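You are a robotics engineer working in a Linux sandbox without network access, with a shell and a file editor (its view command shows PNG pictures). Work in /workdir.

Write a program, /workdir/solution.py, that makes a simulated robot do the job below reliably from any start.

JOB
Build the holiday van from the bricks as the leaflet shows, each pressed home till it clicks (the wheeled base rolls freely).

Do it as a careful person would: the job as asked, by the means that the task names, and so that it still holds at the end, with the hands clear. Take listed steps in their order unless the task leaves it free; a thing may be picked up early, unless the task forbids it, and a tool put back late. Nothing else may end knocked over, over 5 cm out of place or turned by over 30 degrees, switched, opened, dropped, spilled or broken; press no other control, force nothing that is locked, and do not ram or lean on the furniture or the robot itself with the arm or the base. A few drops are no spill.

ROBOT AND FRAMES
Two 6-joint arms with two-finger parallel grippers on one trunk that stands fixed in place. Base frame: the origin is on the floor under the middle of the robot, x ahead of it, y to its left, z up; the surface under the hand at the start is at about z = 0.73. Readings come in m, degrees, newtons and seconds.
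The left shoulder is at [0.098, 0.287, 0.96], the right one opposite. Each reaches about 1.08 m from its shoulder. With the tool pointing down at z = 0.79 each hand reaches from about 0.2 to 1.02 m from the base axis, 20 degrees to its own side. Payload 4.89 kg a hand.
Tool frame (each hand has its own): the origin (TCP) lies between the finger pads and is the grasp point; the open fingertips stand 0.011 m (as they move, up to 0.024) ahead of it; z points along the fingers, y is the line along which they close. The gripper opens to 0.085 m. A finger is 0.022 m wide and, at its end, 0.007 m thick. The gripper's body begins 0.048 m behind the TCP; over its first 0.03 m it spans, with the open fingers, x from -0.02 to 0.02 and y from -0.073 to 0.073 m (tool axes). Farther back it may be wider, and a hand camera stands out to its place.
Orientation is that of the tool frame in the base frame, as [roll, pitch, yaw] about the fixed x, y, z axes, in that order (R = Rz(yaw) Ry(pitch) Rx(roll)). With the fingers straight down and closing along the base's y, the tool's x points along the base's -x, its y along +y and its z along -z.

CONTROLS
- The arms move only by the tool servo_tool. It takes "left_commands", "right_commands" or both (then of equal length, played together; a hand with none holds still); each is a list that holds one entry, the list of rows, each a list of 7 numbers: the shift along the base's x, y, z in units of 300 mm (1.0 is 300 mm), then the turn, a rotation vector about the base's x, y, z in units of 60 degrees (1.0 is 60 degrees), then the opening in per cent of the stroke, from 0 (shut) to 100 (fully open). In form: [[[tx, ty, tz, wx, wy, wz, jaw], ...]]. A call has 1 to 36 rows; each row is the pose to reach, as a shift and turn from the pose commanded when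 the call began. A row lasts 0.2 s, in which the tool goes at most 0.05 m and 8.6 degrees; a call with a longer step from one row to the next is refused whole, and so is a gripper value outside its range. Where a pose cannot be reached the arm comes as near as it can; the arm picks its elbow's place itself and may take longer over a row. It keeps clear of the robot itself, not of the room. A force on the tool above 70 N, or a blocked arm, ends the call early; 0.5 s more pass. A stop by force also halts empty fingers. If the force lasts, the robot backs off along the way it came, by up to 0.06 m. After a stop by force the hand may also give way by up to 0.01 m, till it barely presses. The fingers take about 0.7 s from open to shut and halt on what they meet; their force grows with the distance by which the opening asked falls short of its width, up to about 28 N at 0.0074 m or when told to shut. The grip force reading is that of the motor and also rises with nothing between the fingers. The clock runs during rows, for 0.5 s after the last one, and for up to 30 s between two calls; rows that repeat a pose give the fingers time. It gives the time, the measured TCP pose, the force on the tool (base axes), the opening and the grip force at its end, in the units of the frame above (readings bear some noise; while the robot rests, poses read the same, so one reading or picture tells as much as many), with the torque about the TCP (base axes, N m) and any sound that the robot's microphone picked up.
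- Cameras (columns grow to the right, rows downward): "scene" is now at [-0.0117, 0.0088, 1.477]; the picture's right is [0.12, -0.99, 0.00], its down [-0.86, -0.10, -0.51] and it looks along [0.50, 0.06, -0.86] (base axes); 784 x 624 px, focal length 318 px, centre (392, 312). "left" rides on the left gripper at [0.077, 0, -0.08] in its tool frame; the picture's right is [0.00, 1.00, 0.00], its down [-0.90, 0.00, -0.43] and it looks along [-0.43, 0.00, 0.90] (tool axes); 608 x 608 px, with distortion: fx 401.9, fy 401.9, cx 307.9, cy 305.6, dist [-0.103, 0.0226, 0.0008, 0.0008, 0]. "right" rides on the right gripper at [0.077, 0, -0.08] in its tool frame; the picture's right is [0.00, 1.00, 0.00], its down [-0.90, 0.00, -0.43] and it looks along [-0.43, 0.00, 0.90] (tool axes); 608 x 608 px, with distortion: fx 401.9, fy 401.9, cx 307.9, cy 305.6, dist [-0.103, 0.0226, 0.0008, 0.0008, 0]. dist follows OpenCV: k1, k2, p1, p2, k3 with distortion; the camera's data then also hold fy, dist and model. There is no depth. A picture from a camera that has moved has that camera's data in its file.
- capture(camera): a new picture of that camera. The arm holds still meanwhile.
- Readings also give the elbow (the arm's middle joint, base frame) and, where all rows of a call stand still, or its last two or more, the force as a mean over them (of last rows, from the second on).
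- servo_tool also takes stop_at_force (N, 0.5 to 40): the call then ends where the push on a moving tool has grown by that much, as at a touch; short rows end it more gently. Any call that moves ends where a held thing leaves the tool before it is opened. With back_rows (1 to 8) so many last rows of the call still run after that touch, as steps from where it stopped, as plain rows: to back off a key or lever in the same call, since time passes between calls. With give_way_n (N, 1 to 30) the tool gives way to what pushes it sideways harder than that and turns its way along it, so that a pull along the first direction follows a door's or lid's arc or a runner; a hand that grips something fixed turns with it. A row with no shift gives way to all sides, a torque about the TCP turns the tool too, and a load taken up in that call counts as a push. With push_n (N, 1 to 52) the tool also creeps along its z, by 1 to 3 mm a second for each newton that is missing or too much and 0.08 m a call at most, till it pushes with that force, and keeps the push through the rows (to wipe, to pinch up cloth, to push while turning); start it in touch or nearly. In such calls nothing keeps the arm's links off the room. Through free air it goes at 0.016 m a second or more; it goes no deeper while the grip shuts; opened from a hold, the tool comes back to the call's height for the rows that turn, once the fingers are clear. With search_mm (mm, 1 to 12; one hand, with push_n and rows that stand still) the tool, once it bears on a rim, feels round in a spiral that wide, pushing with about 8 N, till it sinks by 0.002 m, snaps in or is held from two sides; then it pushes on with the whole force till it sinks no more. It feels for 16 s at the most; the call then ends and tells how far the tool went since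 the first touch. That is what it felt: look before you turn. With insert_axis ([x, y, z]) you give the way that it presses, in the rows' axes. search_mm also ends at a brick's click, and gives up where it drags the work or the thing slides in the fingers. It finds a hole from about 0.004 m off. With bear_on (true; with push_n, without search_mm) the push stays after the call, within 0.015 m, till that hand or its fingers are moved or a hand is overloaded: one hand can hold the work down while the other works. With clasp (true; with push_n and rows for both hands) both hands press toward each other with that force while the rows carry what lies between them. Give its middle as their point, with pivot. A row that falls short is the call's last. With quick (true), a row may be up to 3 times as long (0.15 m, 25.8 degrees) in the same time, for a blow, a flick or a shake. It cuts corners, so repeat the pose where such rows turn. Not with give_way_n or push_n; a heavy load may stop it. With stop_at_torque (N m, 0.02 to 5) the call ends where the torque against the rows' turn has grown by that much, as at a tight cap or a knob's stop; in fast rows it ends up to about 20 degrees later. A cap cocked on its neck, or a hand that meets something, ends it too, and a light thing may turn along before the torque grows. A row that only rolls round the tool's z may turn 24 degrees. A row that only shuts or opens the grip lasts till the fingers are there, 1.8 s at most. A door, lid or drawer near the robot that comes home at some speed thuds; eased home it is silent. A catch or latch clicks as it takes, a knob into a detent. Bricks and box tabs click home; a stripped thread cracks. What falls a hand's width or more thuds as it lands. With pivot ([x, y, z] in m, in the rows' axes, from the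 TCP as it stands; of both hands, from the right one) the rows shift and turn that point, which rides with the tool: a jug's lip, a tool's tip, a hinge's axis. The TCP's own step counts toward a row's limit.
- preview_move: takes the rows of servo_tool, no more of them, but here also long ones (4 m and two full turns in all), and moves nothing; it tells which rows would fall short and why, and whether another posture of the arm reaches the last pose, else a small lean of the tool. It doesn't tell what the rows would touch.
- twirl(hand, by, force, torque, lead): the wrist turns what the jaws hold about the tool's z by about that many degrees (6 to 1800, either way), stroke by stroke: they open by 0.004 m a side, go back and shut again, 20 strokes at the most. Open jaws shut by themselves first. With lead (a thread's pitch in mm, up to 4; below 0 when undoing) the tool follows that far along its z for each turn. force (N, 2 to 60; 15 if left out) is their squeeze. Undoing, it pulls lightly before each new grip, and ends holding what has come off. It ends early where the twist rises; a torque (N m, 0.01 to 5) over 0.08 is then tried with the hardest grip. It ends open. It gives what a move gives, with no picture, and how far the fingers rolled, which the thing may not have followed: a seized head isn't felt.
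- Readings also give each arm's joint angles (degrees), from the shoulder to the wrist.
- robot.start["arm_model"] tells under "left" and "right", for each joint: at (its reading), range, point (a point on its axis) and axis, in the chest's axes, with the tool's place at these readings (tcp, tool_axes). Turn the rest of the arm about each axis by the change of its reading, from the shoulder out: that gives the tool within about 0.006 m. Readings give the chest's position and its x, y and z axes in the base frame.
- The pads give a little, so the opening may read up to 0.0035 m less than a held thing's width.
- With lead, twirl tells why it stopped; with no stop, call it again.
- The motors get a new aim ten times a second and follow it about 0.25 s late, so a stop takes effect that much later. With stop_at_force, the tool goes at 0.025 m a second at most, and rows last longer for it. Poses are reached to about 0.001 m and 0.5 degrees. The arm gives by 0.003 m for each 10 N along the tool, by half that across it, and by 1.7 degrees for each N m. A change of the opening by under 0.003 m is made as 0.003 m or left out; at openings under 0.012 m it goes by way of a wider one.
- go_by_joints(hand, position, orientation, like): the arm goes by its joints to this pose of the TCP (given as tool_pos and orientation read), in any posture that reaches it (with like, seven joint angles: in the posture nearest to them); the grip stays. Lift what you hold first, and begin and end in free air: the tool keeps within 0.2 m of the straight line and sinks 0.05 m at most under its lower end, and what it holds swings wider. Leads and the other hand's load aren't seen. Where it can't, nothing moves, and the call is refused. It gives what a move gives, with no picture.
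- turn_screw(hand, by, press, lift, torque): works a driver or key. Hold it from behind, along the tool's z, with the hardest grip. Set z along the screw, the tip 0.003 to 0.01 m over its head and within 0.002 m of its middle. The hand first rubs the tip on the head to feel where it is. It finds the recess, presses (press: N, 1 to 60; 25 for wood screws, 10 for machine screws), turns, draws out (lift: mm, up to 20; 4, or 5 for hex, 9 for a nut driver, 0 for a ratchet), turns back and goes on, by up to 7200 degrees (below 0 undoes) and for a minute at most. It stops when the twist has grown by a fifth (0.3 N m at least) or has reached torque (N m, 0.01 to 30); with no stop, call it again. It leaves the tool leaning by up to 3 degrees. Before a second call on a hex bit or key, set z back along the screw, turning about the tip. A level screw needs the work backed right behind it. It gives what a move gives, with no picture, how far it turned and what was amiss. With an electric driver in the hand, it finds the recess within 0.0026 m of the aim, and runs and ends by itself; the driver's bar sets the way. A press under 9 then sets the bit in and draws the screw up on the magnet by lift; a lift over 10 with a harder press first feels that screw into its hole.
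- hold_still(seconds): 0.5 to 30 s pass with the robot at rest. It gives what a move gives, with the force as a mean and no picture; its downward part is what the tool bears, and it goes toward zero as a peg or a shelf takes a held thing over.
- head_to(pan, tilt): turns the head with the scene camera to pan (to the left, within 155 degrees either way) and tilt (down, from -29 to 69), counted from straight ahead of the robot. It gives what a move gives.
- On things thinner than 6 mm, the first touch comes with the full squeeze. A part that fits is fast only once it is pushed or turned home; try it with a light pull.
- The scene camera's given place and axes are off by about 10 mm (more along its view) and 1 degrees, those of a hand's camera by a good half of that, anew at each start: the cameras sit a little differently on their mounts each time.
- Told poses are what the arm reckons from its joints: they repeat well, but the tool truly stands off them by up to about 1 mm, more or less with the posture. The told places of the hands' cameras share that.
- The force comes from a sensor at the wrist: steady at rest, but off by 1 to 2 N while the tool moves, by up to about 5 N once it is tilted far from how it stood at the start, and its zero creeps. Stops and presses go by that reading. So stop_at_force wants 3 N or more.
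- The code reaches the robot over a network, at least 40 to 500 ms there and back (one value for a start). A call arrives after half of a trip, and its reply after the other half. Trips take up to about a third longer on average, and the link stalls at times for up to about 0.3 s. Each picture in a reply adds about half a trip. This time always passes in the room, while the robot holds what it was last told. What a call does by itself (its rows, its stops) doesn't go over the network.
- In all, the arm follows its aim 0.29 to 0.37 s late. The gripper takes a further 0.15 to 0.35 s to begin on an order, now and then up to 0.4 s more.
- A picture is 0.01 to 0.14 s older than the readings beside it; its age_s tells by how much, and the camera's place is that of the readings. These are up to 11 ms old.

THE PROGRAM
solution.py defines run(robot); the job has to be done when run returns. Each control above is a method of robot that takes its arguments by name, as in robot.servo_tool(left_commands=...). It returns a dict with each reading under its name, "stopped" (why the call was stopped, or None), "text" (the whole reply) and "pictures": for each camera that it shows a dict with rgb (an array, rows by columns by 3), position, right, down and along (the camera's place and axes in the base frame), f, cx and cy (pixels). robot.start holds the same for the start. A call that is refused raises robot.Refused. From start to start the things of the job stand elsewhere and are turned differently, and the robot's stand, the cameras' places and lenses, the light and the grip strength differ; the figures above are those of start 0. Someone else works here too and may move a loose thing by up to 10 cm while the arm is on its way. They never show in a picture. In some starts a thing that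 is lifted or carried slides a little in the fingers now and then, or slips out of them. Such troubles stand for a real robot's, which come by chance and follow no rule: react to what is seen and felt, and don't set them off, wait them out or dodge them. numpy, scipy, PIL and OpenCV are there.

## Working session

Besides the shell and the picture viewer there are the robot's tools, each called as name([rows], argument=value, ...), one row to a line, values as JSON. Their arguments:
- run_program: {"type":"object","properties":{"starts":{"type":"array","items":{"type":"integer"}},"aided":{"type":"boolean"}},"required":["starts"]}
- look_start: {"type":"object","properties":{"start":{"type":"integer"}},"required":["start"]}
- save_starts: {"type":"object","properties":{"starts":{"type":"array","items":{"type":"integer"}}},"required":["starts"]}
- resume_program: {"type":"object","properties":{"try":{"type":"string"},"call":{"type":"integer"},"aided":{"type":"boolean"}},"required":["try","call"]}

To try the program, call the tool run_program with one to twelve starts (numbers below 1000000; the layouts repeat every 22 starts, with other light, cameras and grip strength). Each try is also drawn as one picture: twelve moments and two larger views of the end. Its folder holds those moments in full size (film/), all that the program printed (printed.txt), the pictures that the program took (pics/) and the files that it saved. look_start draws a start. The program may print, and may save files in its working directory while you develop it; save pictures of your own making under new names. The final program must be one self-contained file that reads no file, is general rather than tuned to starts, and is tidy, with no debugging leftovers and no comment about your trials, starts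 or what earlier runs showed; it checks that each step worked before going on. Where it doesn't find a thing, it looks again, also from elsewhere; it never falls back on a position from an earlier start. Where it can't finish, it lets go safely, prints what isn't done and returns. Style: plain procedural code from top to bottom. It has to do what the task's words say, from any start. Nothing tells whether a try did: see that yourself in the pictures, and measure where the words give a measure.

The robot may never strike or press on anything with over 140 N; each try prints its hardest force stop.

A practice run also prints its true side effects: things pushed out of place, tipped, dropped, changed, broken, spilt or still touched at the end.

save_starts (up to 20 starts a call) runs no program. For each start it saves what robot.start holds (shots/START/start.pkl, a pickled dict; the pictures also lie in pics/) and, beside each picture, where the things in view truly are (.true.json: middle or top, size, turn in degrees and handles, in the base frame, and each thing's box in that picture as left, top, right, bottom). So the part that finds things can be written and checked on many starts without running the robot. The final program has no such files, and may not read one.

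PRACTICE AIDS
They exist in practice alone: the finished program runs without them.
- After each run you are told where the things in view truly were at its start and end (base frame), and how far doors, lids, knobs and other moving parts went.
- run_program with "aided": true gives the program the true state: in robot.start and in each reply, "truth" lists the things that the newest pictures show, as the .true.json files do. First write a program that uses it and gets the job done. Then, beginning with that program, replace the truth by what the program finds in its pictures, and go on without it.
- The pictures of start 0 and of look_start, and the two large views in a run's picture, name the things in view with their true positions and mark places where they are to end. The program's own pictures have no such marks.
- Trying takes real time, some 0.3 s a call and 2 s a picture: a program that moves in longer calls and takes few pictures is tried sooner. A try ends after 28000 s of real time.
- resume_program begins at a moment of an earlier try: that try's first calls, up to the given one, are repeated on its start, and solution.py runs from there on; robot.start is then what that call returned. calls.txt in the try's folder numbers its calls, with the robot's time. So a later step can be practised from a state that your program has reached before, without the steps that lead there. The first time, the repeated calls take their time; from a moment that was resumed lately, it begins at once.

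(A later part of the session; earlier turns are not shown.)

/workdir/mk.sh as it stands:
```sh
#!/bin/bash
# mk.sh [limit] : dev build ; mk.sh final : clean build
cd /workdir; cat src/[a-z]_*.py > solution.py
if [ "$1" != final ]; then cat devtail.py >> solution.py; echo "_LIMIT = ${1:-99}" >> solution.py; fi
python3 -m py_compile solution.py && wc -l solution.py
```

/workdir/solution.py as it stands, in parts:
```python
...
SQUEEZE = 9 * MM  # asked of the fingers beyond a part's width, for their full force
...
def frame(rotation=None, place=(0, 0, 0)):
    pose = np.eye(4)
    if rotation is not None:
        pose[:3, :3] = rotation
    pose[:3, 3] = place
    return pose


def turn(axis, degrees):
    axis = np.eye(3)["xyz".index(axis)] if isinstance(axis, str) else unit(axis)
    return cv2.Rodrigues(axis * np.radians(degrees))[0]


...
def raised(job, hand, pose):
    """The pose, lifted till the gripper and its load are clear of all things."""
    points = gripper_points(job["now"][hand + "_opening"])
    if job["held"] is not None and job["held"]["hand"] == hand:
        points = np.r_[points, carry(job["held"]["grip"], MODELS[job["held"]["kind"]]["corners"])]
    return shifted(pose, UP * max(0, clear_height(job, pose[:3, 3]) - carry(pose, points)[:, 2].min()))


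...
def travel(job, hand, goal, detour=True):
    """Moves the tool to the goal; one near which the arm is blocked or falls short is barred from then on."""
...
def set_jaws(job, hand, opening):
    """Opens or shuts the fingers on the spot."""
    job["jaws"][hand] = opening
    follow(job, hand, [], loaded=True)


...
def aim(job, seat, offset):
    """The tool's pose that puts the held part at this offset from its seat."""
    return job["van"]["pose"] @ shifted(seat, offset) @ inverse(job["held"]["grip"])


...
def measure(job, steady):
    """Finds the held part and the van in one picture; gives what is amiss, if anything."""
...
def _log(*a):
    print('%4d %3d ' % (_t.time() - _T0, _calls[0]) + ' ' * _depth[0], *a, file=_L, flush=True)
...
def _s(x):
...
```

```bash
cd /workdir && mkdir -p keep && cp -r src keep/src_023 && for d in runs/023_*; do echo "== $d: stops $(grep -c STOP $d/log.txt) gets_toFalse $(grep -c 'gets_to False' $d/log.txt) push $(grep -c '> push_home' $d/log.txt) pop $(grep -c pop $d/log.txt) thud $(grep -c thud $d/log.txt) putback $(grep -c '> put_back' $d/log.txt) search $(grep -c '> search_round' $d/log.txt) survey $(grep -c '> survey\|< survey' $d/log.txt) graspF $(grep -c '< grasp False' $d/log.txt) setdown $(grep -c '> set_down' $d/log.txt) inspNone $(grep -c '< inspect None' $d/log.txt) clicks $(grep -c click $d/log.txt) short $(grep -c 'short by' $d/log.txt)"; done
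```

```text
== runs/023_start132: stops 3 gets_toFalse 2 push 2 pop 0 thud 0 putback 0 search 0 survey 2 graspF 1 setdown 3 inspNone 0 clicks 14 short 0
== runs/023_start133: stops 1 gets_toFalse 0 push 2 pop 0 thud 0 putback 0 search 0 survey 2 graspF 0 setdown 1 inspNone 0 clicks 14 short 0
== runs/023_start134: stops 5 gets_toFalse 0 push 2 pop 0 thud 0 putback 0 search 0 survey 2 graspF 0 setdown 3 inspNone 0 clicks 14 short 0
== runs/023_start135: stops 4 gets_toFalse 0 push 2 pop 0 thud 2 putback 0 search 2 survey 2 graspF 0 setdown 3 inspNone 0 clicks 14 short 0
== runs/023_start136: stops 2 gets_toFalse 2 push 5 pop 0 thud 0 putback 0 search 0 survey 2 graspF 1 setdown 1 inspNone 0 clicks 13 short 2
== runs/023_start143: stops 4 gets_toFalse 5 push 1 pop 0 thud 0 putback 0 search 0 survey 2 graspF 0 setdown 2 inspNone 0 clicks 14 short 0
== runs/023_start145: stops 4 gets_toFalse 9 push 2 pop 0 thud 0 putback 0 search 0 survey 2 graspF 0 setdown 4 inspNone 0 clicks 14 short 2
== runs/023_start149: stops 5 gets_toFalse 0 push 3 pop 0 thud 0 putback 0 search 0 survey 2 graspF 0 setdown 4 inspNone 0 clicks 14 short 0
== runs/023_start150: stops 5 gets_toFalse 5 push 1 pop 0 thud 0 putback 0 search 0 survey 2 graspF 0 setdown 4 inspNone 0 clicks 14 short 3
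== runs/023_start151: stops 2 gets_toFalse 0 push 1 pop 0 thud 0 putback 0 search 0 survey 2 graspF 0 setdown 3 inspNone 0 clicks 14 short 0
== runs/023_start152: stops 2 gets_toFalse 2 push 4 pop 0 thud 0 putback 0 search 0 survey 2 graspF 0 setdown 2 inspNone 0 clicks 14 short 1
== runs/023_start153: stops 2 gets_toFalse 2 push 5 pop 0 thud 0 putback 0 search 0 survey 2 graspF 0 setdown 2 inspNone 0 clicks 14 short 0
```

View /workdir/runs/023_start135/film.png

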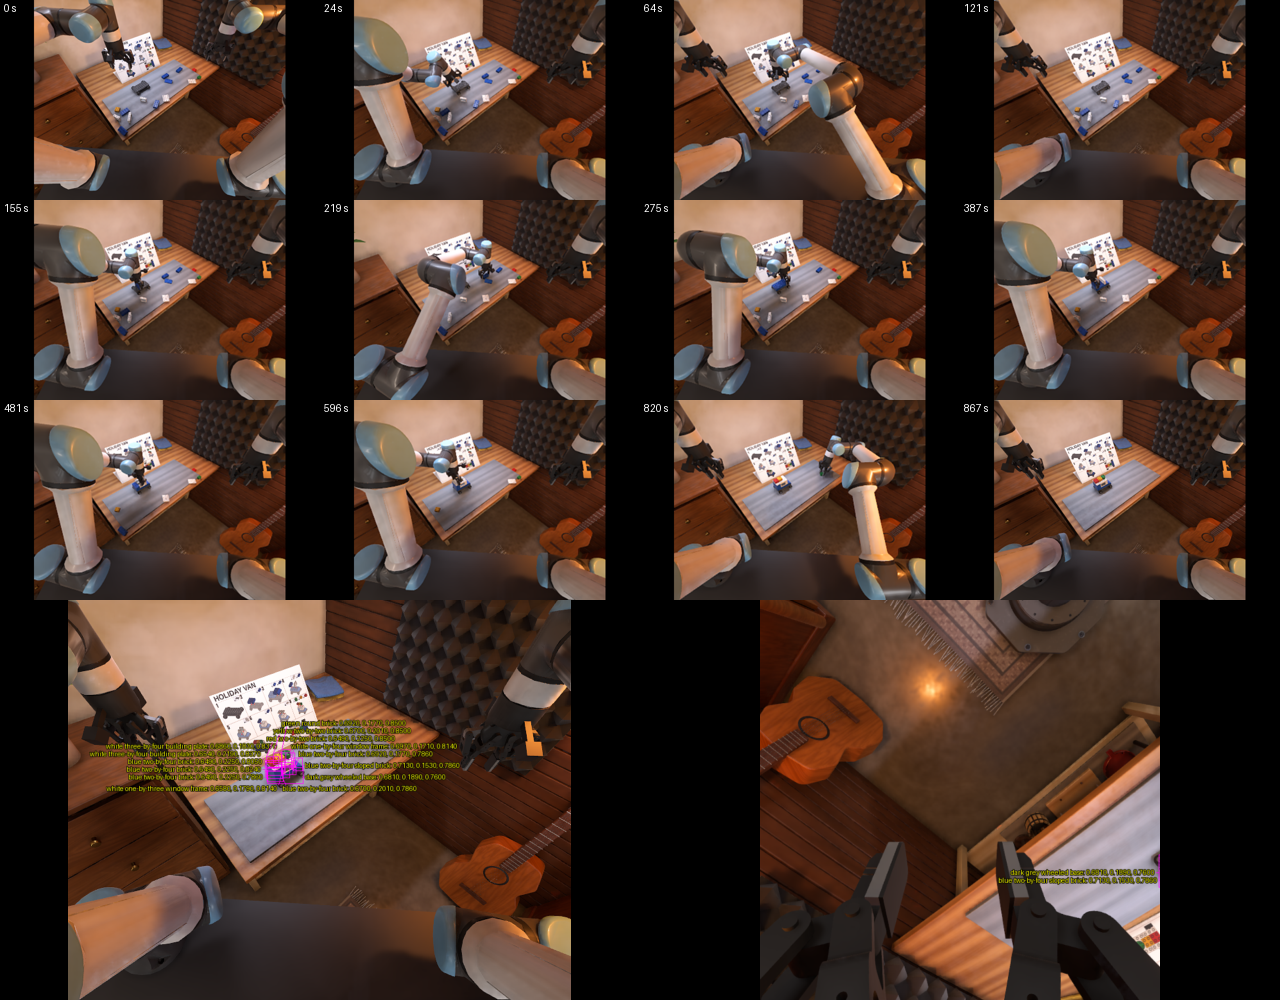

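```bash
cd /workdir && W=420 python3 st.py 023_start136; grep -n -B12 -A6 "< grasp False" runs/023_start136/log.txt runs/023_start132/log.txt | cut -d- -f3- | cut -c1-210 | sed 's/  */ /g'
```

```text
runs/023_start136
   0 brick l (-0.6 -0.5|33.5) (-0.1 0.1|5.6) (-0.7 0.0|2.4 F18) it sits (0.0 0.0|0.2 F17) (-0.5 -0.2|0.3 F20) seat[-0.4 0.0 0.1 y0.1 t1.1] PUSH click@30
   1 brick l (-2.3 -0.2|40.9) (-1.3 -0.0|5.9) (-0.3 -0.1|2.7 F18)x4 (-0.4 -0.1|0.5 F18) click@28 seat[0.2 0.0 0.0 y-0.0 t1.3]
   2 brick l (0.5 0.2|41.0) (1.5 0.1|6.3) (0.7 0.0|2.3 F17) (0.4 0.0|0.1 F17) click@26 seat[0.0 -0.1 0.3 y-0.2 t0.7]
   3 slope r (1.9 -1.4|41.2) (1.3 0.0|5.2) (1.1 0.0|2.2 F15)x4 (1.2 -0.1|-0.5 F15) (0.9 -0.0|-0.2 F22) seat[0.3 0.0 0.2 y-0.0 t0.3] PUSH
   4 windscreen l (4.0 1.1|21.8) (-0.0 -0.0|5.9) click@12 seat[-0.0 0.1 0.3 y0.2 t0.7]
   5 brick r (0.1 0.4|5.9) (-0.2 0.0|3.0 F16)x3 (-0.4 -0.1|2.4 F18) the van (-0.4 -0.0|1.7 F18) seat[0.1 0.1 1.4 y-0.0 t5.3] PUSH click@36
   6 window r (-0.6 0.6|20.4) (-0.3 0.2|5.7)x3 click@8 seat[1.0 -0.2 1.4 y0.3 t1.1]
   7 window l (-1.1 -0.0|20.6) STOP (-0.9 -0.1|20.6)x8 (0.3 0.6|6.5)x7 click@12 seat[2.2 0.2 3.1 y-0.3 t0.3]
   8 brick l (-1.4 -0.9|41.1) (-1.2 0.4|4.6) (-1.6 0.4|5.3) (-0.7 -0.3|2.1 F18)x7 (-0.6 -0.3|-0.3 F18) click@31 seat[-0.3 -0.3 -0.9 y0.1 t0.5]
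   9 plate l (0.1 0.5|21.2) (-0.3 -0.3|6.1) (-0.4 -0.1|2.5 F17) (-0.2 -0.1|2.7 F14) (0.2 -0.1|3.2) (-0.0 -0.1|2.9 F20) (-0.1 -0.1|2.7 F26) (-0.3 -0.1|2.7 F19) seat[0.1 0.1 2.8 y-0.1 t0.9] PUSH click@36
   10 plate l (0.3 -0.2|28.3) (1.6 0.0|5.6) (0.9 0.0|2.1 F17)x3 (0.1 -0.1|2.5 F20) (0.3 -0.0|1.6 F23) (0.5 -0.0|1.5 F36) seat[0.1 -0.1 1.6 y-0.2 t3.0] PUSH click@25
   11 yellow l (-0.0 0.0|21.6) (0.1 0.2|5.9) (-0.2 -0.0|0.5 F10)x5 click@22 seat[-0.1 -0.1 -0.7 y0.0 t0.2]
   12 red r (0.7 -0.3|41.7) (-0.3 -0.3|6.6) click@11 seat[-0.2 -0.0 -0.3 y-0.2 t0.1]
   13 green r (1.4 0.1|40.4) (1.7 0.1|5.8) (-0.1 -0.1|0.5 F10)x4 click@20 seat[0.4 -0.2 -1.0 y-0.1 t0.7]
1334 335 . l 10 [338.2 41.1 877.0 y-28.0 t179.9] [-0.05 0.4 0.65] F [0.1, -0.5, -0.1] w70.0 t717 
1335 336 look left view84
1338 336 = detect (plate[338.5 40.8 742.1 y151.4 t0.0] s0.73/1.00 r713) 
1338 336 < inspect plate[338.5 40.8 742.0 y151.4 t0.0] s0.73/1.00 r713 
1338 336 = plan_for <left plate tool[338.5 40.8 761.3 y-28.6 t180.0] w64/75 BUILD> 
1340 336 = gets_to True 
1340 336 > grasp (<left plate tool[338.5 40.8 761.3 y-28.6 t180.0] w64/75 BUILD>)
1341 337 . l 6 [338.6 41.0 816.4 y-28.7 t179.9] [0.07 0.2 0.09] F [0.2, -1.3, 0.4] w74.8 t722 
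1344 338 . l 15 {'stop_at_force': 6} [338.4 40.5 760.7 y-28.7 t179.9] [-0.13 -0.3 -0.61] F [0.6, -1.4, 0.2] w74.8 t726 
1346 339 . l 1 [338.6 40.9 762.1 y-28.7 t179.7] [0.12 0.22 1.03] F [-0.4, -0.6, 2.6] w55.3 t728 
1348 340 . l 1 [338.6 40.7 760.8 y-28.7 t179.7] [ 0.12 0.02 -0.27] F [0.4, -0.7, -0.1] w75.1 t729 
1349 341 . l 3 [338.6 40.8 816.1 y-28.7 t179.8] [ 0.07 -0. -0.21] F [0.0, -0.9, -0.5] w75.1 t731 
runs/023_start136/log.txt:692:1349 341 < grasp False 
1349 341 = plan_for <left plate tool[338.5 40.8 761.3 y151.4 t180.0] w64/75 BUILD> 
1349 341 > inspect (left, plate[338.5 40.8 742.0 y151.4 t0.0] s0.73/1.00 r713, -28.57)
1352 342 . l 19 [338.7 40.8 874.7 y89.4 t179.8] [ 0.14 -0. -0.17] F [0.5, -1.7, -0.1] w75.1 t735 
1355 343 . l 10 [338.8 40.8 874.8 y151.4 t179.7] [ 0.27 -0. -0.01] F [0.3, -1.3, 0.1] w75.1 t738 
1356 344 look left view85
1356 344 = detect (plate[367.4 -17.3 742.6 y151.2 t0.0] s0.74/1.00 r818) 

 542 107 . r 11 [463.5 -315.6 837.4 y177.3 t179.7] [0.06 0.77 0.32] F [-0.3, -0.7, 0.4] w85.1 t250 
 542 108 look right view33
 543 108 = detect (slope[462.9 -315.5 741.5 y-3.0 t0.0] s0.78/1.00 r494, plate[481.2 -239.0 742.2 y69.0 t0.0] s0.74/0.96 r721) 
 543 108 < inspect slope[462.9 -315.5 741.9 y-3.0 t0.0] s0.78/1.00 r494 
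 543 108 = plan_for <right slope tool[458.9 -315.3 761.9 y177.0 t180.0] w64/75 BUILD> 
 544 108 = gets_to True 
 544 108 > grasp (<right slope tool[458.9 -315.3 761.9 y177.0 t180.0] w64/75 BUILD>)
 547 109 . r 4 [458.9 -315.8 817.7 y177.3 t179.7] [ 0.04 -0.47 0.77] F [0.4, -0.4, 0.8] w73.8 t254 
 549 110 . r 15 {'stop_at_force': 6} [459.4 -315.4 762.0 y177.0 t179.9] [ 0.54 -0.07 0.07] F [0.1, -0.1, 0.8] w73.8 t258 
 553 111 . r 1 [459.4 -315.4 762.4 y177.0 t179.9] [ 0.32 -0.04 0.44] F [-0.1, -0.8, 2.7] w54.2 t259 
 556 112 . r 1 [459.3 -315.4 761.3 y177.0 t179.9] [ 0.22 -0.04 -0.66] F [-0.2, -0.5, 0.5] w74.5 t261 
 557 113 . r 3 [458.9 -315.4 817.1 y177.0 t179.9] [ 0.04 -0.07 0.17] F [0.3, -0.6, 0.0] w74.5 t262 
runs/023_start132/log.txt:237: 557 113 < grasp False 
 557 113 = plan_for <right slope tool[463.0 -312.5 767.4 y87.0 t180.0] w32/43 down[492.4 -93.9 767.5 y-150.0 t180.0][495.0 -92.4 742.0 y120.0 t0.0]> 
 557 113 > inspect (right, slope[462.9 -315.5 741.9 y-3.0 t0.0] s0.78/1.00 r494, -92.95)
 560 114 . r 15 [463.0 -315.7 838.6 y86.9 t179.9] [ 0.14 -0.17 0.02] F [0.0, -0.6, 0.3] w74.5 t266 
 561 115 look right view34
 563 115 = detect (slope[387.6 -308.4 741.2 y3.4 t0.0] s0.73/1.00 r442, plate[481.2 -239.0 742.0 y68.9 t0.0] s0.78/1.00 r591) 
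 563 115 = plan_for <right slope tool[383.6 -308.6 761.8 y-176.6 t180.0] w64/75 BUILD> 
```

```bash
cd /workdir && grep -B6 -A16 "thud" runs/023_start135/log.txt | cut -c1-190 | sed 's/  */ /g'; grep -h "short by" runs/023_*/log.txt | cut -c1-330 | sed 's/  */ /g'
```

```text
 621 152 . r 3 [912.8 -119.3 818.5 y-126.5 t179.8] [-0.26 -0.22 0.5 ] F [0.0, -0.2, -0.2] w74.5 t328 
 623 153 . r 15 {'stop_at_force': 6} [912.6 -119.5 763.2 y-126.5 t179.8] [-0.46 -0.42 0.2 ] F [-0.2, -0.4, -0.2] w74.5 t332 
 626 154 . r 1 [912.6 -119.5 763.5 y-126.5 t179.8] [-0.28 -0.25 0.42] F [-0.3, -0.3, 0.0] w63.5 t334 
 626 154 < grasp True 
 626 154 < fetch True 
 626 154 > put_on ([-48.0 0.0 51.1 y0.0 t0.0])
 631 155 . r 17 [743.5 105.4 874.8 y-75.4 t179.8] [ 100.5 -131.81 -0.03] F [-0.1, -0.3, 0.0] w54.5 t337 heard: thud STOP stopped in row 11 (right hand): the held thing left the tool; t
 631 155 = measure it slipped out [164.3 -21.7 60.4 y-30.3 t0.2]
 631 155 < put_on it slipped out 
 631 155 > note_loss ()
 631 155 > fetch (brick, [-48.0 0.0 51.1 y0.0 t0.0])
 631 155 > search_round (brick, [743.5 105.4 874.8])
 634 156 . r 19 [399.6 -319.8 1119.3 y-179.9 t179.9] [-0.4 0.2 -0.7] F [0.1, 0.3, -0.3] w54.5 t342 
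 636 157 . l 14 [677.1 202.2 908.6 y160.4 t179.9] [ 0.24 -1. -0.47] F [-0.2, 0.6, 0.9] w85.3 t345 
 637 158 look left view43
 638 158 = track_van True van[677.2 202.6 741.0 y-45.0 t0.0] s0.63/1.00 r0
 647 158 = detect_stray None 
 656 158 = detect (brick[788.5 44.6 741.0 y91.1 t0.0] s0.81/0.72 r391, window[540.3 163.0 741.8 y79.4 t0.0] s0.79/1.00 r445) 
 656 158 < search_round True 
 656 158 = plan_for <left brick tool[788.5 44.6 762.1 y91.1 t180.0] w64/75 BUILD> 
 656 158 > inspect (left, brick[788.5 44.6 741.0 y91.1 t0.0] s0.81/0.72 r391, -88.86)
 667 159 . l 12 [788.3 44.5 863.8 y91.1 t179.8] [-0.18 -0.14 -0.85] F [0.5, 0.7, 0.4] w85.3 t364 
 668 160 look left view44
--
 878 235 < grasp True 
 878 235 > set_down ([480.4 232.8 765.7 y150.0 t150.0])
 885 236 . l 22 [416.8 243.6 866.7 y-150.6 t161.1] [-0.16 -0.03 0.19] F [-0.5, 0.7, 0.3] w63.5 t505 
 888 237 . l 11 [480.6 232.5 878.0 y150.2 t149.9] [ 0.15 -0.34 0.56] F [0.2, 0.6, 1.1] w63.5 t508 
 889 238 look left view61
 889 238 = see_held True [7.9 -0.3 22.4 y180.0 t150.4]
 893 239 . l 29 {'stop_at_force': 5} [481.1 232.7 835.9 y150.3 t149.9] [ 0.27 -0.29 66.54] F [0.5, 0.2, 1.8] w53.9 t511 heard: thud STOP stopped in row 11 (left hand): the held thing left
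 893 239 > note_loss ()
 893 239 > search_round (brick, [481.1 232.7 835.9])
 895 240 . l 9 [481.1 232.5 874.2 y155.8 t179.8] [ 0. -0.2 0.43] F [1.3, 1.2, 1.1] w85.3 t514 
 895 241 look left view62
 897 241 = detect (brick[487.1 229.0 741.2 y149.7 t0.0] s0.84/1.00 r685, yellow[447.1 339.9 741.6 y86.0 t0.0] s0.88/1.00 r481) 
 897 241 < search_round True 
 897 241 = plan_for <left brick tool[487.1 229.0 762.3 y149.7 t180.0] w64/75 BUILD> 
 897 241 > inspect (left, brick[487.1 229.0 741.2 y149.7 t0.0] s0.84/1.00 r685, -30.29)
 898 242 . l 3 [487.3 229.2 864.7 y149.7 t179.7] [0.24 0.17 0.05] F [0.2, 0.3, 0.4] w85.3 t516 
 899 243 look left view63
 900 243 = detect (brick[486.9 228.9 741.5 y149.6 t0.0] s0.84/1.00 r668, yellow[447.1 339.7 742.0 y85.9 t0.0] s0.85/1.00 r467) 
 900 243 < inspect brick[486.9 228.9 741.9 y149.6 t0.0] s0.84/1.00 r668 
 900 243 = plan_for <left brick tool[486.9 228.9 762.9 y149.6 t180.0] w64/75 BUILD> 
 900 243 = gets_to True 
 900 243 > grasp (<left brick tool[486.9 228.9 762.9 y149.6 t180.0] w64/75 BUILD>)
 902 244 . l 6 [486.7 228.9 817.9 y149.8 t179.9] [-0.25 0.01 -0.04] F [0.1, 0.3, 2.0] w73.9 t519 
 952 220 . l 11 [277.7 392.1 854.7 y-178.5 t179.8] [ 4.62 0.71 10.35] F [0.7, -0.4, 0.2] w75.7 t485 row 10 (row 10: the arm would meet the robot's body; short by 0.011 m and 0.0 degrees) 
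 952 221 . l 2 [277.8 391.9 854.8 y-178.5 t179.9] [ 4.72 0.51 10.45] F [0.4, -0.3, 0.2] w75.7 t486 row 1 (row 1: the arm would meet the robot's body; short by 0.011 m and 0.0 degrees) 
 971 258 . r 13 [258.1 -490.7 838.2 y-129.7 t175.1] [2.63 3.55 5.23] F [0.4, 0.7, -0.2] w75.6 t561 row 12 (row 12: the arm would meet the robot's body; short by 0.007 m and 1.0 degrees) 
 972 259 . r 2 [258.3 -491.7 837.3 y-129.7 t175.1] [2.83 2.55 4.33] F [-0.1, 0.5, 0.1] w75.6 t562 row 1 (row 1: the arm would meet the robot's body; short by 0.006 m and 1.0 degrees) 
 924 261 . l 12 [372.3 -261.2 841.1 y-175.2 t178.4] [-83.65 -31.2 -5.98] F [-0.3, -0.2, -0.3] w31.6 t516 row 6 (row 6: the arm would meet the other arm; short by 0.01 m and 3.0 degrees) 
 925 262 . l 3 [372.0 -261.4 841.0 y-175.3 t178.4] [-25.3 54.35 -0.1 ] F [-0.5, -0.5, -0.5] w31.6 t517 row 1 (row 1: the arm would meet the other arm; short by 0.03 m and 1.0 degrees) 
 926 263 . l 7 [372.0 -261.4 841.0 y-175.3 t178.4] [-83.95 -31.4 -6.08] F [-0.3, -0.5, -0.6] w31.6 t518 row 1 (row 1: the arm would meet the other arm; short by 0.015 m and 5.0 degrees) 
1339 391 . r 4 [422.0 -271.9 813.5 y-149.9 t151.5] [ 1.8 1. -4.43] F [0.2, 0.0, -0.4] w44.0 t778 row 3 (row 3: the arm would meet the robot's body; short by 0.005 m and 0.0 degrees) 
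```

```bash
cd /workdir && grep -B22 -A26 "924 261" runs/023_start150/log.txt | cut -c1-215 | sed 's/  */ /g'; grep -B8 -A14 "1339 391" runs/023_start15[02]/log.txt -h | cut -c1-215 | sed 's/  */ /g'
```

```text
 903 253 . r 4 [537.6 37.7 889.6 y-91.0 t179.6] [-0.2 0.02 0.3 ] F [0.2, -0.1, 0.2] w28.1 t495 
 904 254 look right view61
 904 254 = track_van True van[561.6 28.1 742.6 y-91.2 t0.0] s0.59/0.82 r0
 904 254 = check_seat [1.4 -1.0 1.1 y-0.0 t2.0] 
 904 254 #### BUILD 8 brick
 904 254 > fetch (brick, [-48.0 0.0 70.3 y0.0 t0.0])
 905 254 = plan_for <left brick tool[324.0 -280.9 768.0 y169.3 t173.2] w32/43 down[458.7 -228.4 770.2 y-150.0 t170.0][455.9 -230.0 742.0 y120.0 t0.0]> 
 905 254 > inspect (left, brick[329.0 -280.5 740.0 y79.6 t16.5] s0.80/1.00 r427, -10.54)
 908 255 . r 15 [399.7 -319.8 1119.3 y180.0 t179.9] [-0.3 0.2 -0.7] F [0.0, 0.2, 0.2] w28.1 t500 
 911 256 . l 24 [320.0 -266.6 834.5 y170.2 t170.0] [-0.4 0.01 -0.46] F [-0.9, -0.1, -0.9] w75.7 t506 
 912 257 look left view62
 914 257 = detect (brick[328.7 -280.5 739.5 y79.8 t17.1] s0.73/1.00 r416) 
 914 257 < inspect brick[328.7 -280.5 739.5 y79.8 t17.1] s0.73/1.00 r416 
 914 257 = plan_for <left brick tool[320.6 -280.5 766.0 y169.4 t172.5] w32/43 down[456.0 -230.0 769.8 y-150.0 t170.0][455.9 -230.0 742.0 y120.0 t0.0]> 
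 915 257 = gets_to True 
 915 257 = gets_to True 
 915 257 > grasp (<left brick tool[320.6 -280.5 766.0 y169.4 t172.5] w32/43 down[456.0 -230.0 769.8 y-150.0 t170.0][455.9 -230.0 742.0 y120.0 t0.0]>)
 916 258 . l 5 [313.4 -282.2 820.7 y169.4 t172.5] [-0.23 -0.01 0.13] F [-0.1, 0.1, -0.1] w42.5 t509 
 919 259 . l 15 {'stop_at_force': 6} [321.5 -280.5 765.7 y169.5 t172.5] [ 0.89 -0. -0.34] F [-0.6, -0.1, 0.2] w42.5 t513 
 921 260 . l 1 [321.5 -280.5 765.8 y169.5 t172.5] [ 0.54 -0. -0.1 ] F [-0.3, -0.3, 0.3] w31.6 t514 
 921 260 < grasp True 
 921 260 > set_down ([456.0 -230.0 769.8 y-150.0 t170.0])
 924 261 . l 12 [372.3 -261.2 841.1 y-175.2 t178.4] [-83.65 -31.2 -5.98] F [-0.3, -0.2, -0.3] w31.6 t516 row 6 (row 6: the arm would meet the other arm; short by 0.01 m and 3.0 degrees) 
 925 262 . l 3 [372.0 -261.4 841.0 y-175.3 t178.4] [-25.3 54.35 -0.1 ] F [-0.5, -0.5, -0.5] w31.6 t517 row 1 (row 1: the arm would meet the other arm; short by 0.03 m and 1.0 degrees) 
 926 263 . l 7 [372.0 -261.4 841.0 y-175.3 t178.4] [-83.95 -31.4 -6.08] F [-0.3, -0.5, -0.6] w31.6 t518 row 1 (row 1: the arm would meet the other arm; short by 0.015 m and 5.0 degrees) 
 927 264 look left view63
 927 264 = see_held True [-4.2 0.3 26.5 y90.0 t169.8]
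 935 265 . l 30 {'stop_at_force': 5} [457.2 -230.5 772.9 y-149.7 t169.8] [ 0.71 -0.51 0.07] F [-0.8, -0.1, -0.3] w31.6 t525 
 940 266 . l 9 {'stop_at_force': 3} [456.1 -230.7 769.0 y-149.8 t169.8] [-0.39 -0.71 1.91] F [-0.5, -0.1, 0.5] w31.6 t528 STOP stopped in row 9 (left hand): the force on the tool changed by as much as was asked;
 942 267 . l 1 [456.1 -230.7 769.0 y-149.8 t169.8] [0. 0. 0.] F [-0.5, -0.1, -0.1] w43.7 t529 
 943 268 . l 4 [465.0 -225.6 822.8 y-149.7 t169.8] [ 0.48 0.2 -0.33] F [-0.4, 0.3, -0.9] w43.7 t530 
 943 268 = plan_for <right brick tool[455.5 -230.8 763.3 y120.2 t180.0] w64/75 BUILD> 
 943 268 > inspect (right, brick[455.5 -230.8 742.2 y120.2 t0.0] s0.00/0.00 r0, -59.8)
 946 269 . l 23 [399.8 419.6 1120.7 y-179.9 t179.9] [-0.2 -0.4 0.7] F [-0.2, -0.3, -0.5] w43.7 t536 
 948 270 . r 11 [455.3 -230.2 842.4 y120.2 t179.8] [-0.17 0.56 -0.11] F [-0.3, -0.8, 0.6] w28.1 t538 
 949 271 look right view64
 950 271 = detect (brick[456.1 -231.0 741.3 y120.0 t0.0] s0.83/1.00 r749) 
 950 271 < inspect brick[456.1 -231.0 741.8 y120.0 t0.0] s0.83/1.00 r749 
 950 271 = plan_for <right brick tool[456.1 -231.0 762.9 y120.0 t180.0] w64/75 BUILD> 
 950 271 = gets_to True 
 950 271 > grasp (<right brick tool[456.1 -231.0 762.9 y120.0 t180.0] w64/75 BUILD>)
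 951 272 . r 4 [456.2 -230.6 818.0 y120.2 t179.8] [0.11 0.37 0.12] F [-0.1, -0.5, 0.3] w74.9 t541 
 954 273 . r 15 {'stop_at_force': 6} [456.1 -230.8 762.8 y120.2 t179.8] [ 0.01 0.17 -0.08] F [0.2, -0.3, 0.6] w74.9 t545 
 957 274 . r 1 [456.1 -230.8 763.1 y120.2 t179.8] [0.01 0.1 0.25] F [-0.2, -0.5, 0.5] w63.6 t547 
 957 274 < grasp True 
 957 274 < fetch True 
 957 274 > put_on ([-48.0 0.0 70.3 y0.0 t0.0])
 964 275 . r 20 [543.5 21.9 875.1 y-118.5 t179.9] [0.21 0.34 0.25] F [-0.2, -0.8, 0.3] w63.6 t552 
 966 276 . r 5 [563.2 77.8 875.0 y-91.1 t179.6] [0.54 0.16 0.17] F [-0.4, -0.7, -0.2] w63.6 t553 
1321 385 < grasp True 
1321 385 > set_down ([442.7 -260.5 770.4 y-150.0 t150.0])
1326 386 . r 17 [442.7 -260.2 834.6 y-150.1 t150.0] [-0.03 0.31 -0.81] F [-0.1, -1.0, -0.1] w31.6 t768 
1327 387 look right view91
1327 387 = see_held True [7.1 -0.1 27.7 y90.0 t151.6]
1332 388 . r 17 {'stop_at_force': 5} [443.1 -260.1 773.8 y-149.9 t151.5] [0.22 0.22 0.01] F [0.0, 0.0, -0.2] w31.6 t772 
1336 389 . r 9 {'stop_at_force': 3} [443.0 -259.9 769.6 y-149.9 t151.5] [0.12 0.42 1.68] F [0.6, -0.1, 0.5] w31.6 t775 STOP stopped in row 9 (right hand): the force on the tool changed by as much as was asked; th
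1338 390 . r 1 [443.0 -259.9 769.6 y-149.9 t151.5] [0. 0. 0.] F [0.4, -0.2, 0.0] w44.0 t776 
1339 391 . r 4 [422.0 -271.9 813.5 y-149.9 t151.5] [ 1.8 1. -4.43] F [0.2, 0.0, -0.4] w44.0 t778 row 3 (row 3: the arm would meet the robot's body; short by 0.005 m and 0.0 degrees) 
1339 391 = plan_for <right red tool[449.0 -256.5 771.8 y-150.0 t179.8] w32/43 BUILD> 
1339 391 > inspect (right, red[449.1 -256.6 741.8 y120.0 t0.2] s0.00/0.00 r0, 30)
1340 392 . r 7 [448.8 -256.2 838.4 y-150.0 t179.8] [-0.3 0.34 -0.15] F [-0.7, -0.5, 0.1] w44.0 t780 
1341 393 look right view92
1342 393 = detect (green[410.4 -137.7 740.0 y31.0 t0.0] s0.80/1.00 r332, red[449.0 -256.6 739.8 y30.0 t0.0] s0.77/1.00 r432) 
1342 393 < inspect red[449.0 -256.6 741.3 y30.0 t0.0] s0.77/1.00 r432 
1342 393 = plan_for <right red tool[449.0 -256.6 771.3 y-150.0 t180.0] w32/43 BUILD> 
1342 393 = gets_to True 
1342 393 > grasp (<right red tool[449.0 -256.6 771.3 y-150.0 t180.0] w32/43 BUILD>)
1343 394 . r 4 [448.7 -256.1 827.0 y-150.0 t179.8] [-0.32 0.52 0.65] F [-1.2, -0.2, 0.2] w44.0 t782 
1346 395 . r 15 {'stop_at_force': 6} [448.9 -256.8 771.1 y-150.0 t179.8] [-0.12 -0.18 -0.25] F [-0.3, -0.2, 0.6] w44.0 t786 
1348 396 . r 1 [448.9 -256.8 771.2 y-150.0 t179.8] [-0.07 -0.11 -0.05] F [-0.2, 0.0, 0.7] w31.6 t788 
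1348 396 < grasp True 
1348 396 < fetch True 
1348 396 > put_on ([-48.0 0.0 95.9 y0.0 t0.0])
1354 397 . r 19 [561.7 173.2 909.0 y-90.4 t180.0] [-0.77 -0.41 -0.37] F [-0.2, 0.0, 0.1] w31.6 t793 
```

```bash
cd /workdir && for f in runs/02*/log.txt runs/01[5-8]*/log.txt; do grep -H "left the tool\|slipped out\|> note_loss" $f | cut -c1-175 | sed 's/  */ /g; s/runs.//; s/.log.txt//; s/STOP stopped in//'; done | grep -v "put_on"
```

```text
020_start68:1095 207 . l 20 [549.4 199.9 894.2 y166.4 t179.8] [-42.69 -9.68 0.04] F [-0.6, 0.6, -0.5] w7.2 t434 heard: thud  row 13 (left han
020_start68:1095 207 = measure it slipped out [-66.3 -105.9 60.7 y-147.8 t0.2]
020_start68:1095 207 > note_loss ()
020_start73: 864 150 . r 19 [691.7 97.0 836.4 y171.0 t179.9] [ -4.69 -14.39 0.96] F [-0.1, 0.1, 0.0] w54.4 t341  row 18 (right hand): the held
020_start73: 864 150 = measure it slipped out [26.7 -50.5 42.3 y36.8 t0.1]
020_start73: 864 150 > note_loss ()
020_start77: 483 67 . l 12 [415.7 -28.1 835.8 y118.7 t179.6] [-99.27 -0.91 -0.63] F [-0.7, -0.1, -0.5] w54.7 t185  row 7 (left hand): the hel
020_start77: 483 67 = measure it slipped out [-3.6 99.4 41.1 y29.5 t0.4]
020_start77: 483 67 > note_loss ()
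020_start77:2451 477 . r 19 [485.6 -188.4 909.5 y-170.8 t180.0] [ -22.94 -160.79 0.12] F [0.0, -1.1, -0.8] w20.5 t1050 heard: thud  row 11 (r
020_start77:2451 477 = measure it slipped out [-219.8 14.7 41.5 y-76.4 t0.0]
020_start77:2451 477 > note_loss ()
021_start103:1470 381 . r 19 [541.4 -208.8 837.1 y129.2 t179.8] [ -30.26 -118.44 -72.3 ] F [-0.1, 0.6, 0.5] w20.4 t738  row 13 (right hand): th
021_start103:1470 381 = measure it slipped out [-343.2 65.4 -30.5 y-137.3 t0.2]
021_start103:1470 381 > note_loss ()
021_start108:1134 250 . l 12 [477.0 319.4 890.7 y160.8 t166.2] [-64.99 38.25 3.83] F [0.7, 0.3, 0.2] w6.4 t549  row 9 (left hand): the held 
021_start108:1134 250 > note_loss ()
021_start94: 736 186 . r 11 [568.8 72.3 894.2 y-96.3 t179.9] [-27.01 -7.45 0.06] F [0.2, -0.3, -0.1] w5.7 t351 heard: thud  row 10 (right han
021_start94: 736 186 = measure it slipped out [6.4 -26.9 60.4 y-5.6 t0.1]
021_start94: 736 186 > note_loss ()
021_start98: 805 165 . r 20 [567.7 -117.7 874.9 y170.4 t179.9] [-52.29 -80.2 0.05] F [1.0, 0.2, 0.5] w54.1 t327 heard: thud  row 13 (right ha
021_start98: 805 165 = measure it slipped out [-137.9 84.7 61.0 y81.9 t0.1]
021_start98: 805 165 > note_loss ()
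022_start112:1835 453 . r 18 [708.4 117.8 909.1 y145.1 t179.6] [ 31.87 -81.2 -0.27] F [0.0, -0.8, 0.1] w22.3 t997 heard: thud  row 15 (right h
022_start112:1835 453 = measure it slipped out [83.3 -30.9 41.1 y13.0 t0.4]
022_start112:1835 453 > note_loss ()
022_start113:1615 418 . r 19 [847.3 -203.9 841.7 y163.7 t167.7] [-15.69 -56.89 5.42] F [0.2, 0.1, 0.0] w22.4 t808  row 13 (right hand): the h
022_start113:1615 418 > note_loss ()
022_start116:1520 367 . r 14 [429.1 16.4 909.4 y-121.7 t179.8] [-132.31 -104.64 0.03] F [-0.1, 1.3, -0.8] w21.5 t803 heard: thud  row 8 (righ
022_start116:1520 367 = measure it slipped out [109.7 -126.9 41.0 y-28.8 t0.2]
022_start116:1520 367 > note_loss ()
022_start121: 960 220 . l 12 [410.8 217.6 886.5 y149.8 t159.9] [0.09 0.18 0.45] F [-0.5, -0.7, 0.4] w6.4 t483  row 12 (left hand): the held thi
022_start121: 960 220 > note_loss ()
022_start128: 862 178 . r 1 [328.2 -282.7 788.2 y169.3 t172.4] [1. 0.2 2.4] F [-0.2, -0.8, 2.5] w23.2 t398  row 1 (right hand): the held thing
023_start135: 631 155 . r 17 [743.5 105.4 874.8 y-75.4 t179.8] [ 100.5 -131.81 -0.03] F [-0.1, -0.3, 0.0] w54.5 t337 heard: thud  row 11 (rig
023_start135: 631 155 = measure it slipped out [164.3 -21.7 60.4 y-30.3 t0.2]
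023_start135: 631 155 > note_loss ()
023_start135: 893 239 . l 29 {'stop_at_force': 5} [481.1 232.7 835.9 y150.3 t149.9] [ 0.27 -0.29 66.54] F [0.5, 0.2, 1.8] w53.9 t511 heard: thud STOP stopped i
023_start135: 893 239 > note_loss ()
017_start49: 743 169 . l 11 [657.9 181.1 875.0 y-92.4 t178.7] [ 0.51 -0.15 -0.42] F [0.5, 0.3, 0.0] w54.7 t361 heard: thud  row 11 (left hand): 
017_start49: 743 169 = measure it slipped out [-0.6 0.1 60.8 y0.2 t0.2]
017_start49: 743 169 > note_loss ()
```

```bash
cd /workdir && cat src/c_detect.py | sed -n '/^def detect(/,$p'
```

```text
def detect(view, board, kinds, margin=0.06, known=(), near=None, radius=0.15):
    """The parts of the given kinds that the view shows on or near the board, but for those that are known."""
    top = prepared_top(view, board, margin)
    if top is None:
        return []
    wanted = (top["outside"] < margin) & (top["valid"] > 0)
    if near is not None:
        wanted &= np.linalg.norm((top["points"] - near)[..., :2], axis=2) < radius
    inner = cv2.distanceTransform(np.pad(top["valid"][1:-1, 1:-1], 1), cv2.DIST_L2, 3) > 22
    taken, blockers, parts = np.zeros_like(wanted), [], []
    for part in known:
        taken |= outline_mask(top, MODELS[part["kind"]], part["pose"])
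        blockers.append(moved_solids(MODELS[part["kind"]]["bodies"], part["pose"]))
    for colours in (["any"], ["blue"], ["green"], ["red"], ["white", "yellow"]):
        choice = [kind for kind in kinds if KINDS[kind][3] in colours]
        size, least = (30, 0.4) if "any" in colours else (15, 0.085)
        left = patch_mask(top, colours) & (top["outside"] < margin)
        for _ in range(2 if "any" in colours else 16):
            left &= ~grown(taken, 19)
            density, seed, around = densest(left, wanted & ~taken, size)
            if not choice or density < least:
                break
            efforts = (0, 1, 2) if inner[seed] and "any" not in colours else (0,)
            best = explain(view, top, choice, spots_in(around & ~taken), efforts, blockers)
            if convincing(best):
                taken |= outline_mask(top, MODELS[best["kind"]], best["pose"])
                blockers.append(moved_solids(MODELS[best["kind"]]["bodies"], best["pose"]))
                parts.append(best)
                if "any" in colours:
                    break
            else:
                left &= ~grown(around, 13)
    return parts


def without_van(top, pose):
    """The top view, rid of the edges that belong to the van at this pose."""
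    edges = moved_edges(visible_edges(top, MODELS["van"], pose)[0], pose)
    pixels = project(top, edges[:, :3])
    along = unit(project(top, edges[:, :3] + MM * edges[:, 3:6]) - pixels)
    spots, ways, strength = top["edges"]
    distance, index = cKDTree(pixels).query(spots, 6)
    other = ~((distance < 1.6) & (np.abs((along[index] * ways[:, None]).sum(2)) > 0.85)).any(1)
    maps = top["maps"].copy()
    for way, arc in enumerate(np.arange(8) * np.pi / 8):
        own = np.zeros(maps.shape[1:], bool)
        column, row = np.round(pixels[np.abs(along @ (np.cos(arc), np.sin(arc))) < 0.4] + 120).astype(int).T
        own[row, column] = True
        maps[way][grown(own, 5)] = np.minimum(maps[way][grown(own, 5)], 0.05)
    return dict(top, maps=maps, edges=(spots[other], ways[other], strength[other]),
                ledges=[side * pose[:3, i] for i in (0, 1) for side in (-1, 1)])


def detect_stray(view, board, pose, kind):
    """The part of this kind that lies loose on the van at this pose or leans against it, or None."""
    blockers, found = [moved_solids(MODELS["van"]["bodies"], pose)], []
    for level in [0] + list(np.arange(DECK + STUD, MODELS["van"]["high"][2] + 0.7 * LAYER, LAYER)):
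        top = prepared_top(view, shifted(board, level * UP), 0.1)
        if top is None or len(visible_edges(top, MODELS["van"], pose)[0]) < 20:
            continue
        top = without_van(top, pose)
        (column, row), strength = top["edges"][0].T, top["edges"][2]
        left = np.zeros(top["valid"].shape)
        left[row, column] = strength
        left *= grown(has_colour(top["tint"], KINDS[kind][3]), 3)
        wanted = grown(outline_mask(top, MODELS["van"], pose), 41)
        for _ in range(2):
            density, _, around = densest(left, wanted, 15)
            if density > 0.015:
                found.append(explain(view, top, [kind], spots_in(around), (0, 1, 2), blockers))
                left *= ~around
    return max(filter(convincing, found), key=lambda part: part["rating"] * part["support"], default=None)
```

```bash
cd /workdir && cat > inject.py <<'EOF'

# ======== practice only: let go of the part over the van, to exercise the recovery
_bring0 = bring_over
def bring_over(job, seat, rises):
    if 'rng' not in _J:
        _J['rng'] = np.random.default_rng(int(job['robot'].start['pictures']['scene']['rgb'].sum()))
        _J['drops'] = {int(_J['rng'].integers(0, 4)), int(_J['rng'].integers(4, 9)), int(_J['rng'].integers(9, 14))}
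    n, hand = len(job['built']), job['held']['hand']
    if n in _J['drops']:
        _J['drops'].discard(n); rng = _J['rng']
        offset = np.array([*rng.uniform(-0.028, 0.028, 2), 0.03])
        goal = raised(job, hand, aim(job, seat, offset))
        goal = frame(turn('z', rng.uniform(-25, 25)) @ goal[:3, :3], goal[:3, 3])
        travel(job, hand, goal)
        _log('@@@@ DROP', n, job['held']['kind'], _s(offset))
        width = job['held']['width']
        set_jaws(job, hand, width + 0.012); set_jaws(job, hand, width - SQUEEZE)
        return measure(job, False)
    return _bring0(job, seat, rises)
EOF
./mk.sh && cat inject.py >> solution.py && python3 -m py_compile solution.py
```

```text
1994 solution.py
```

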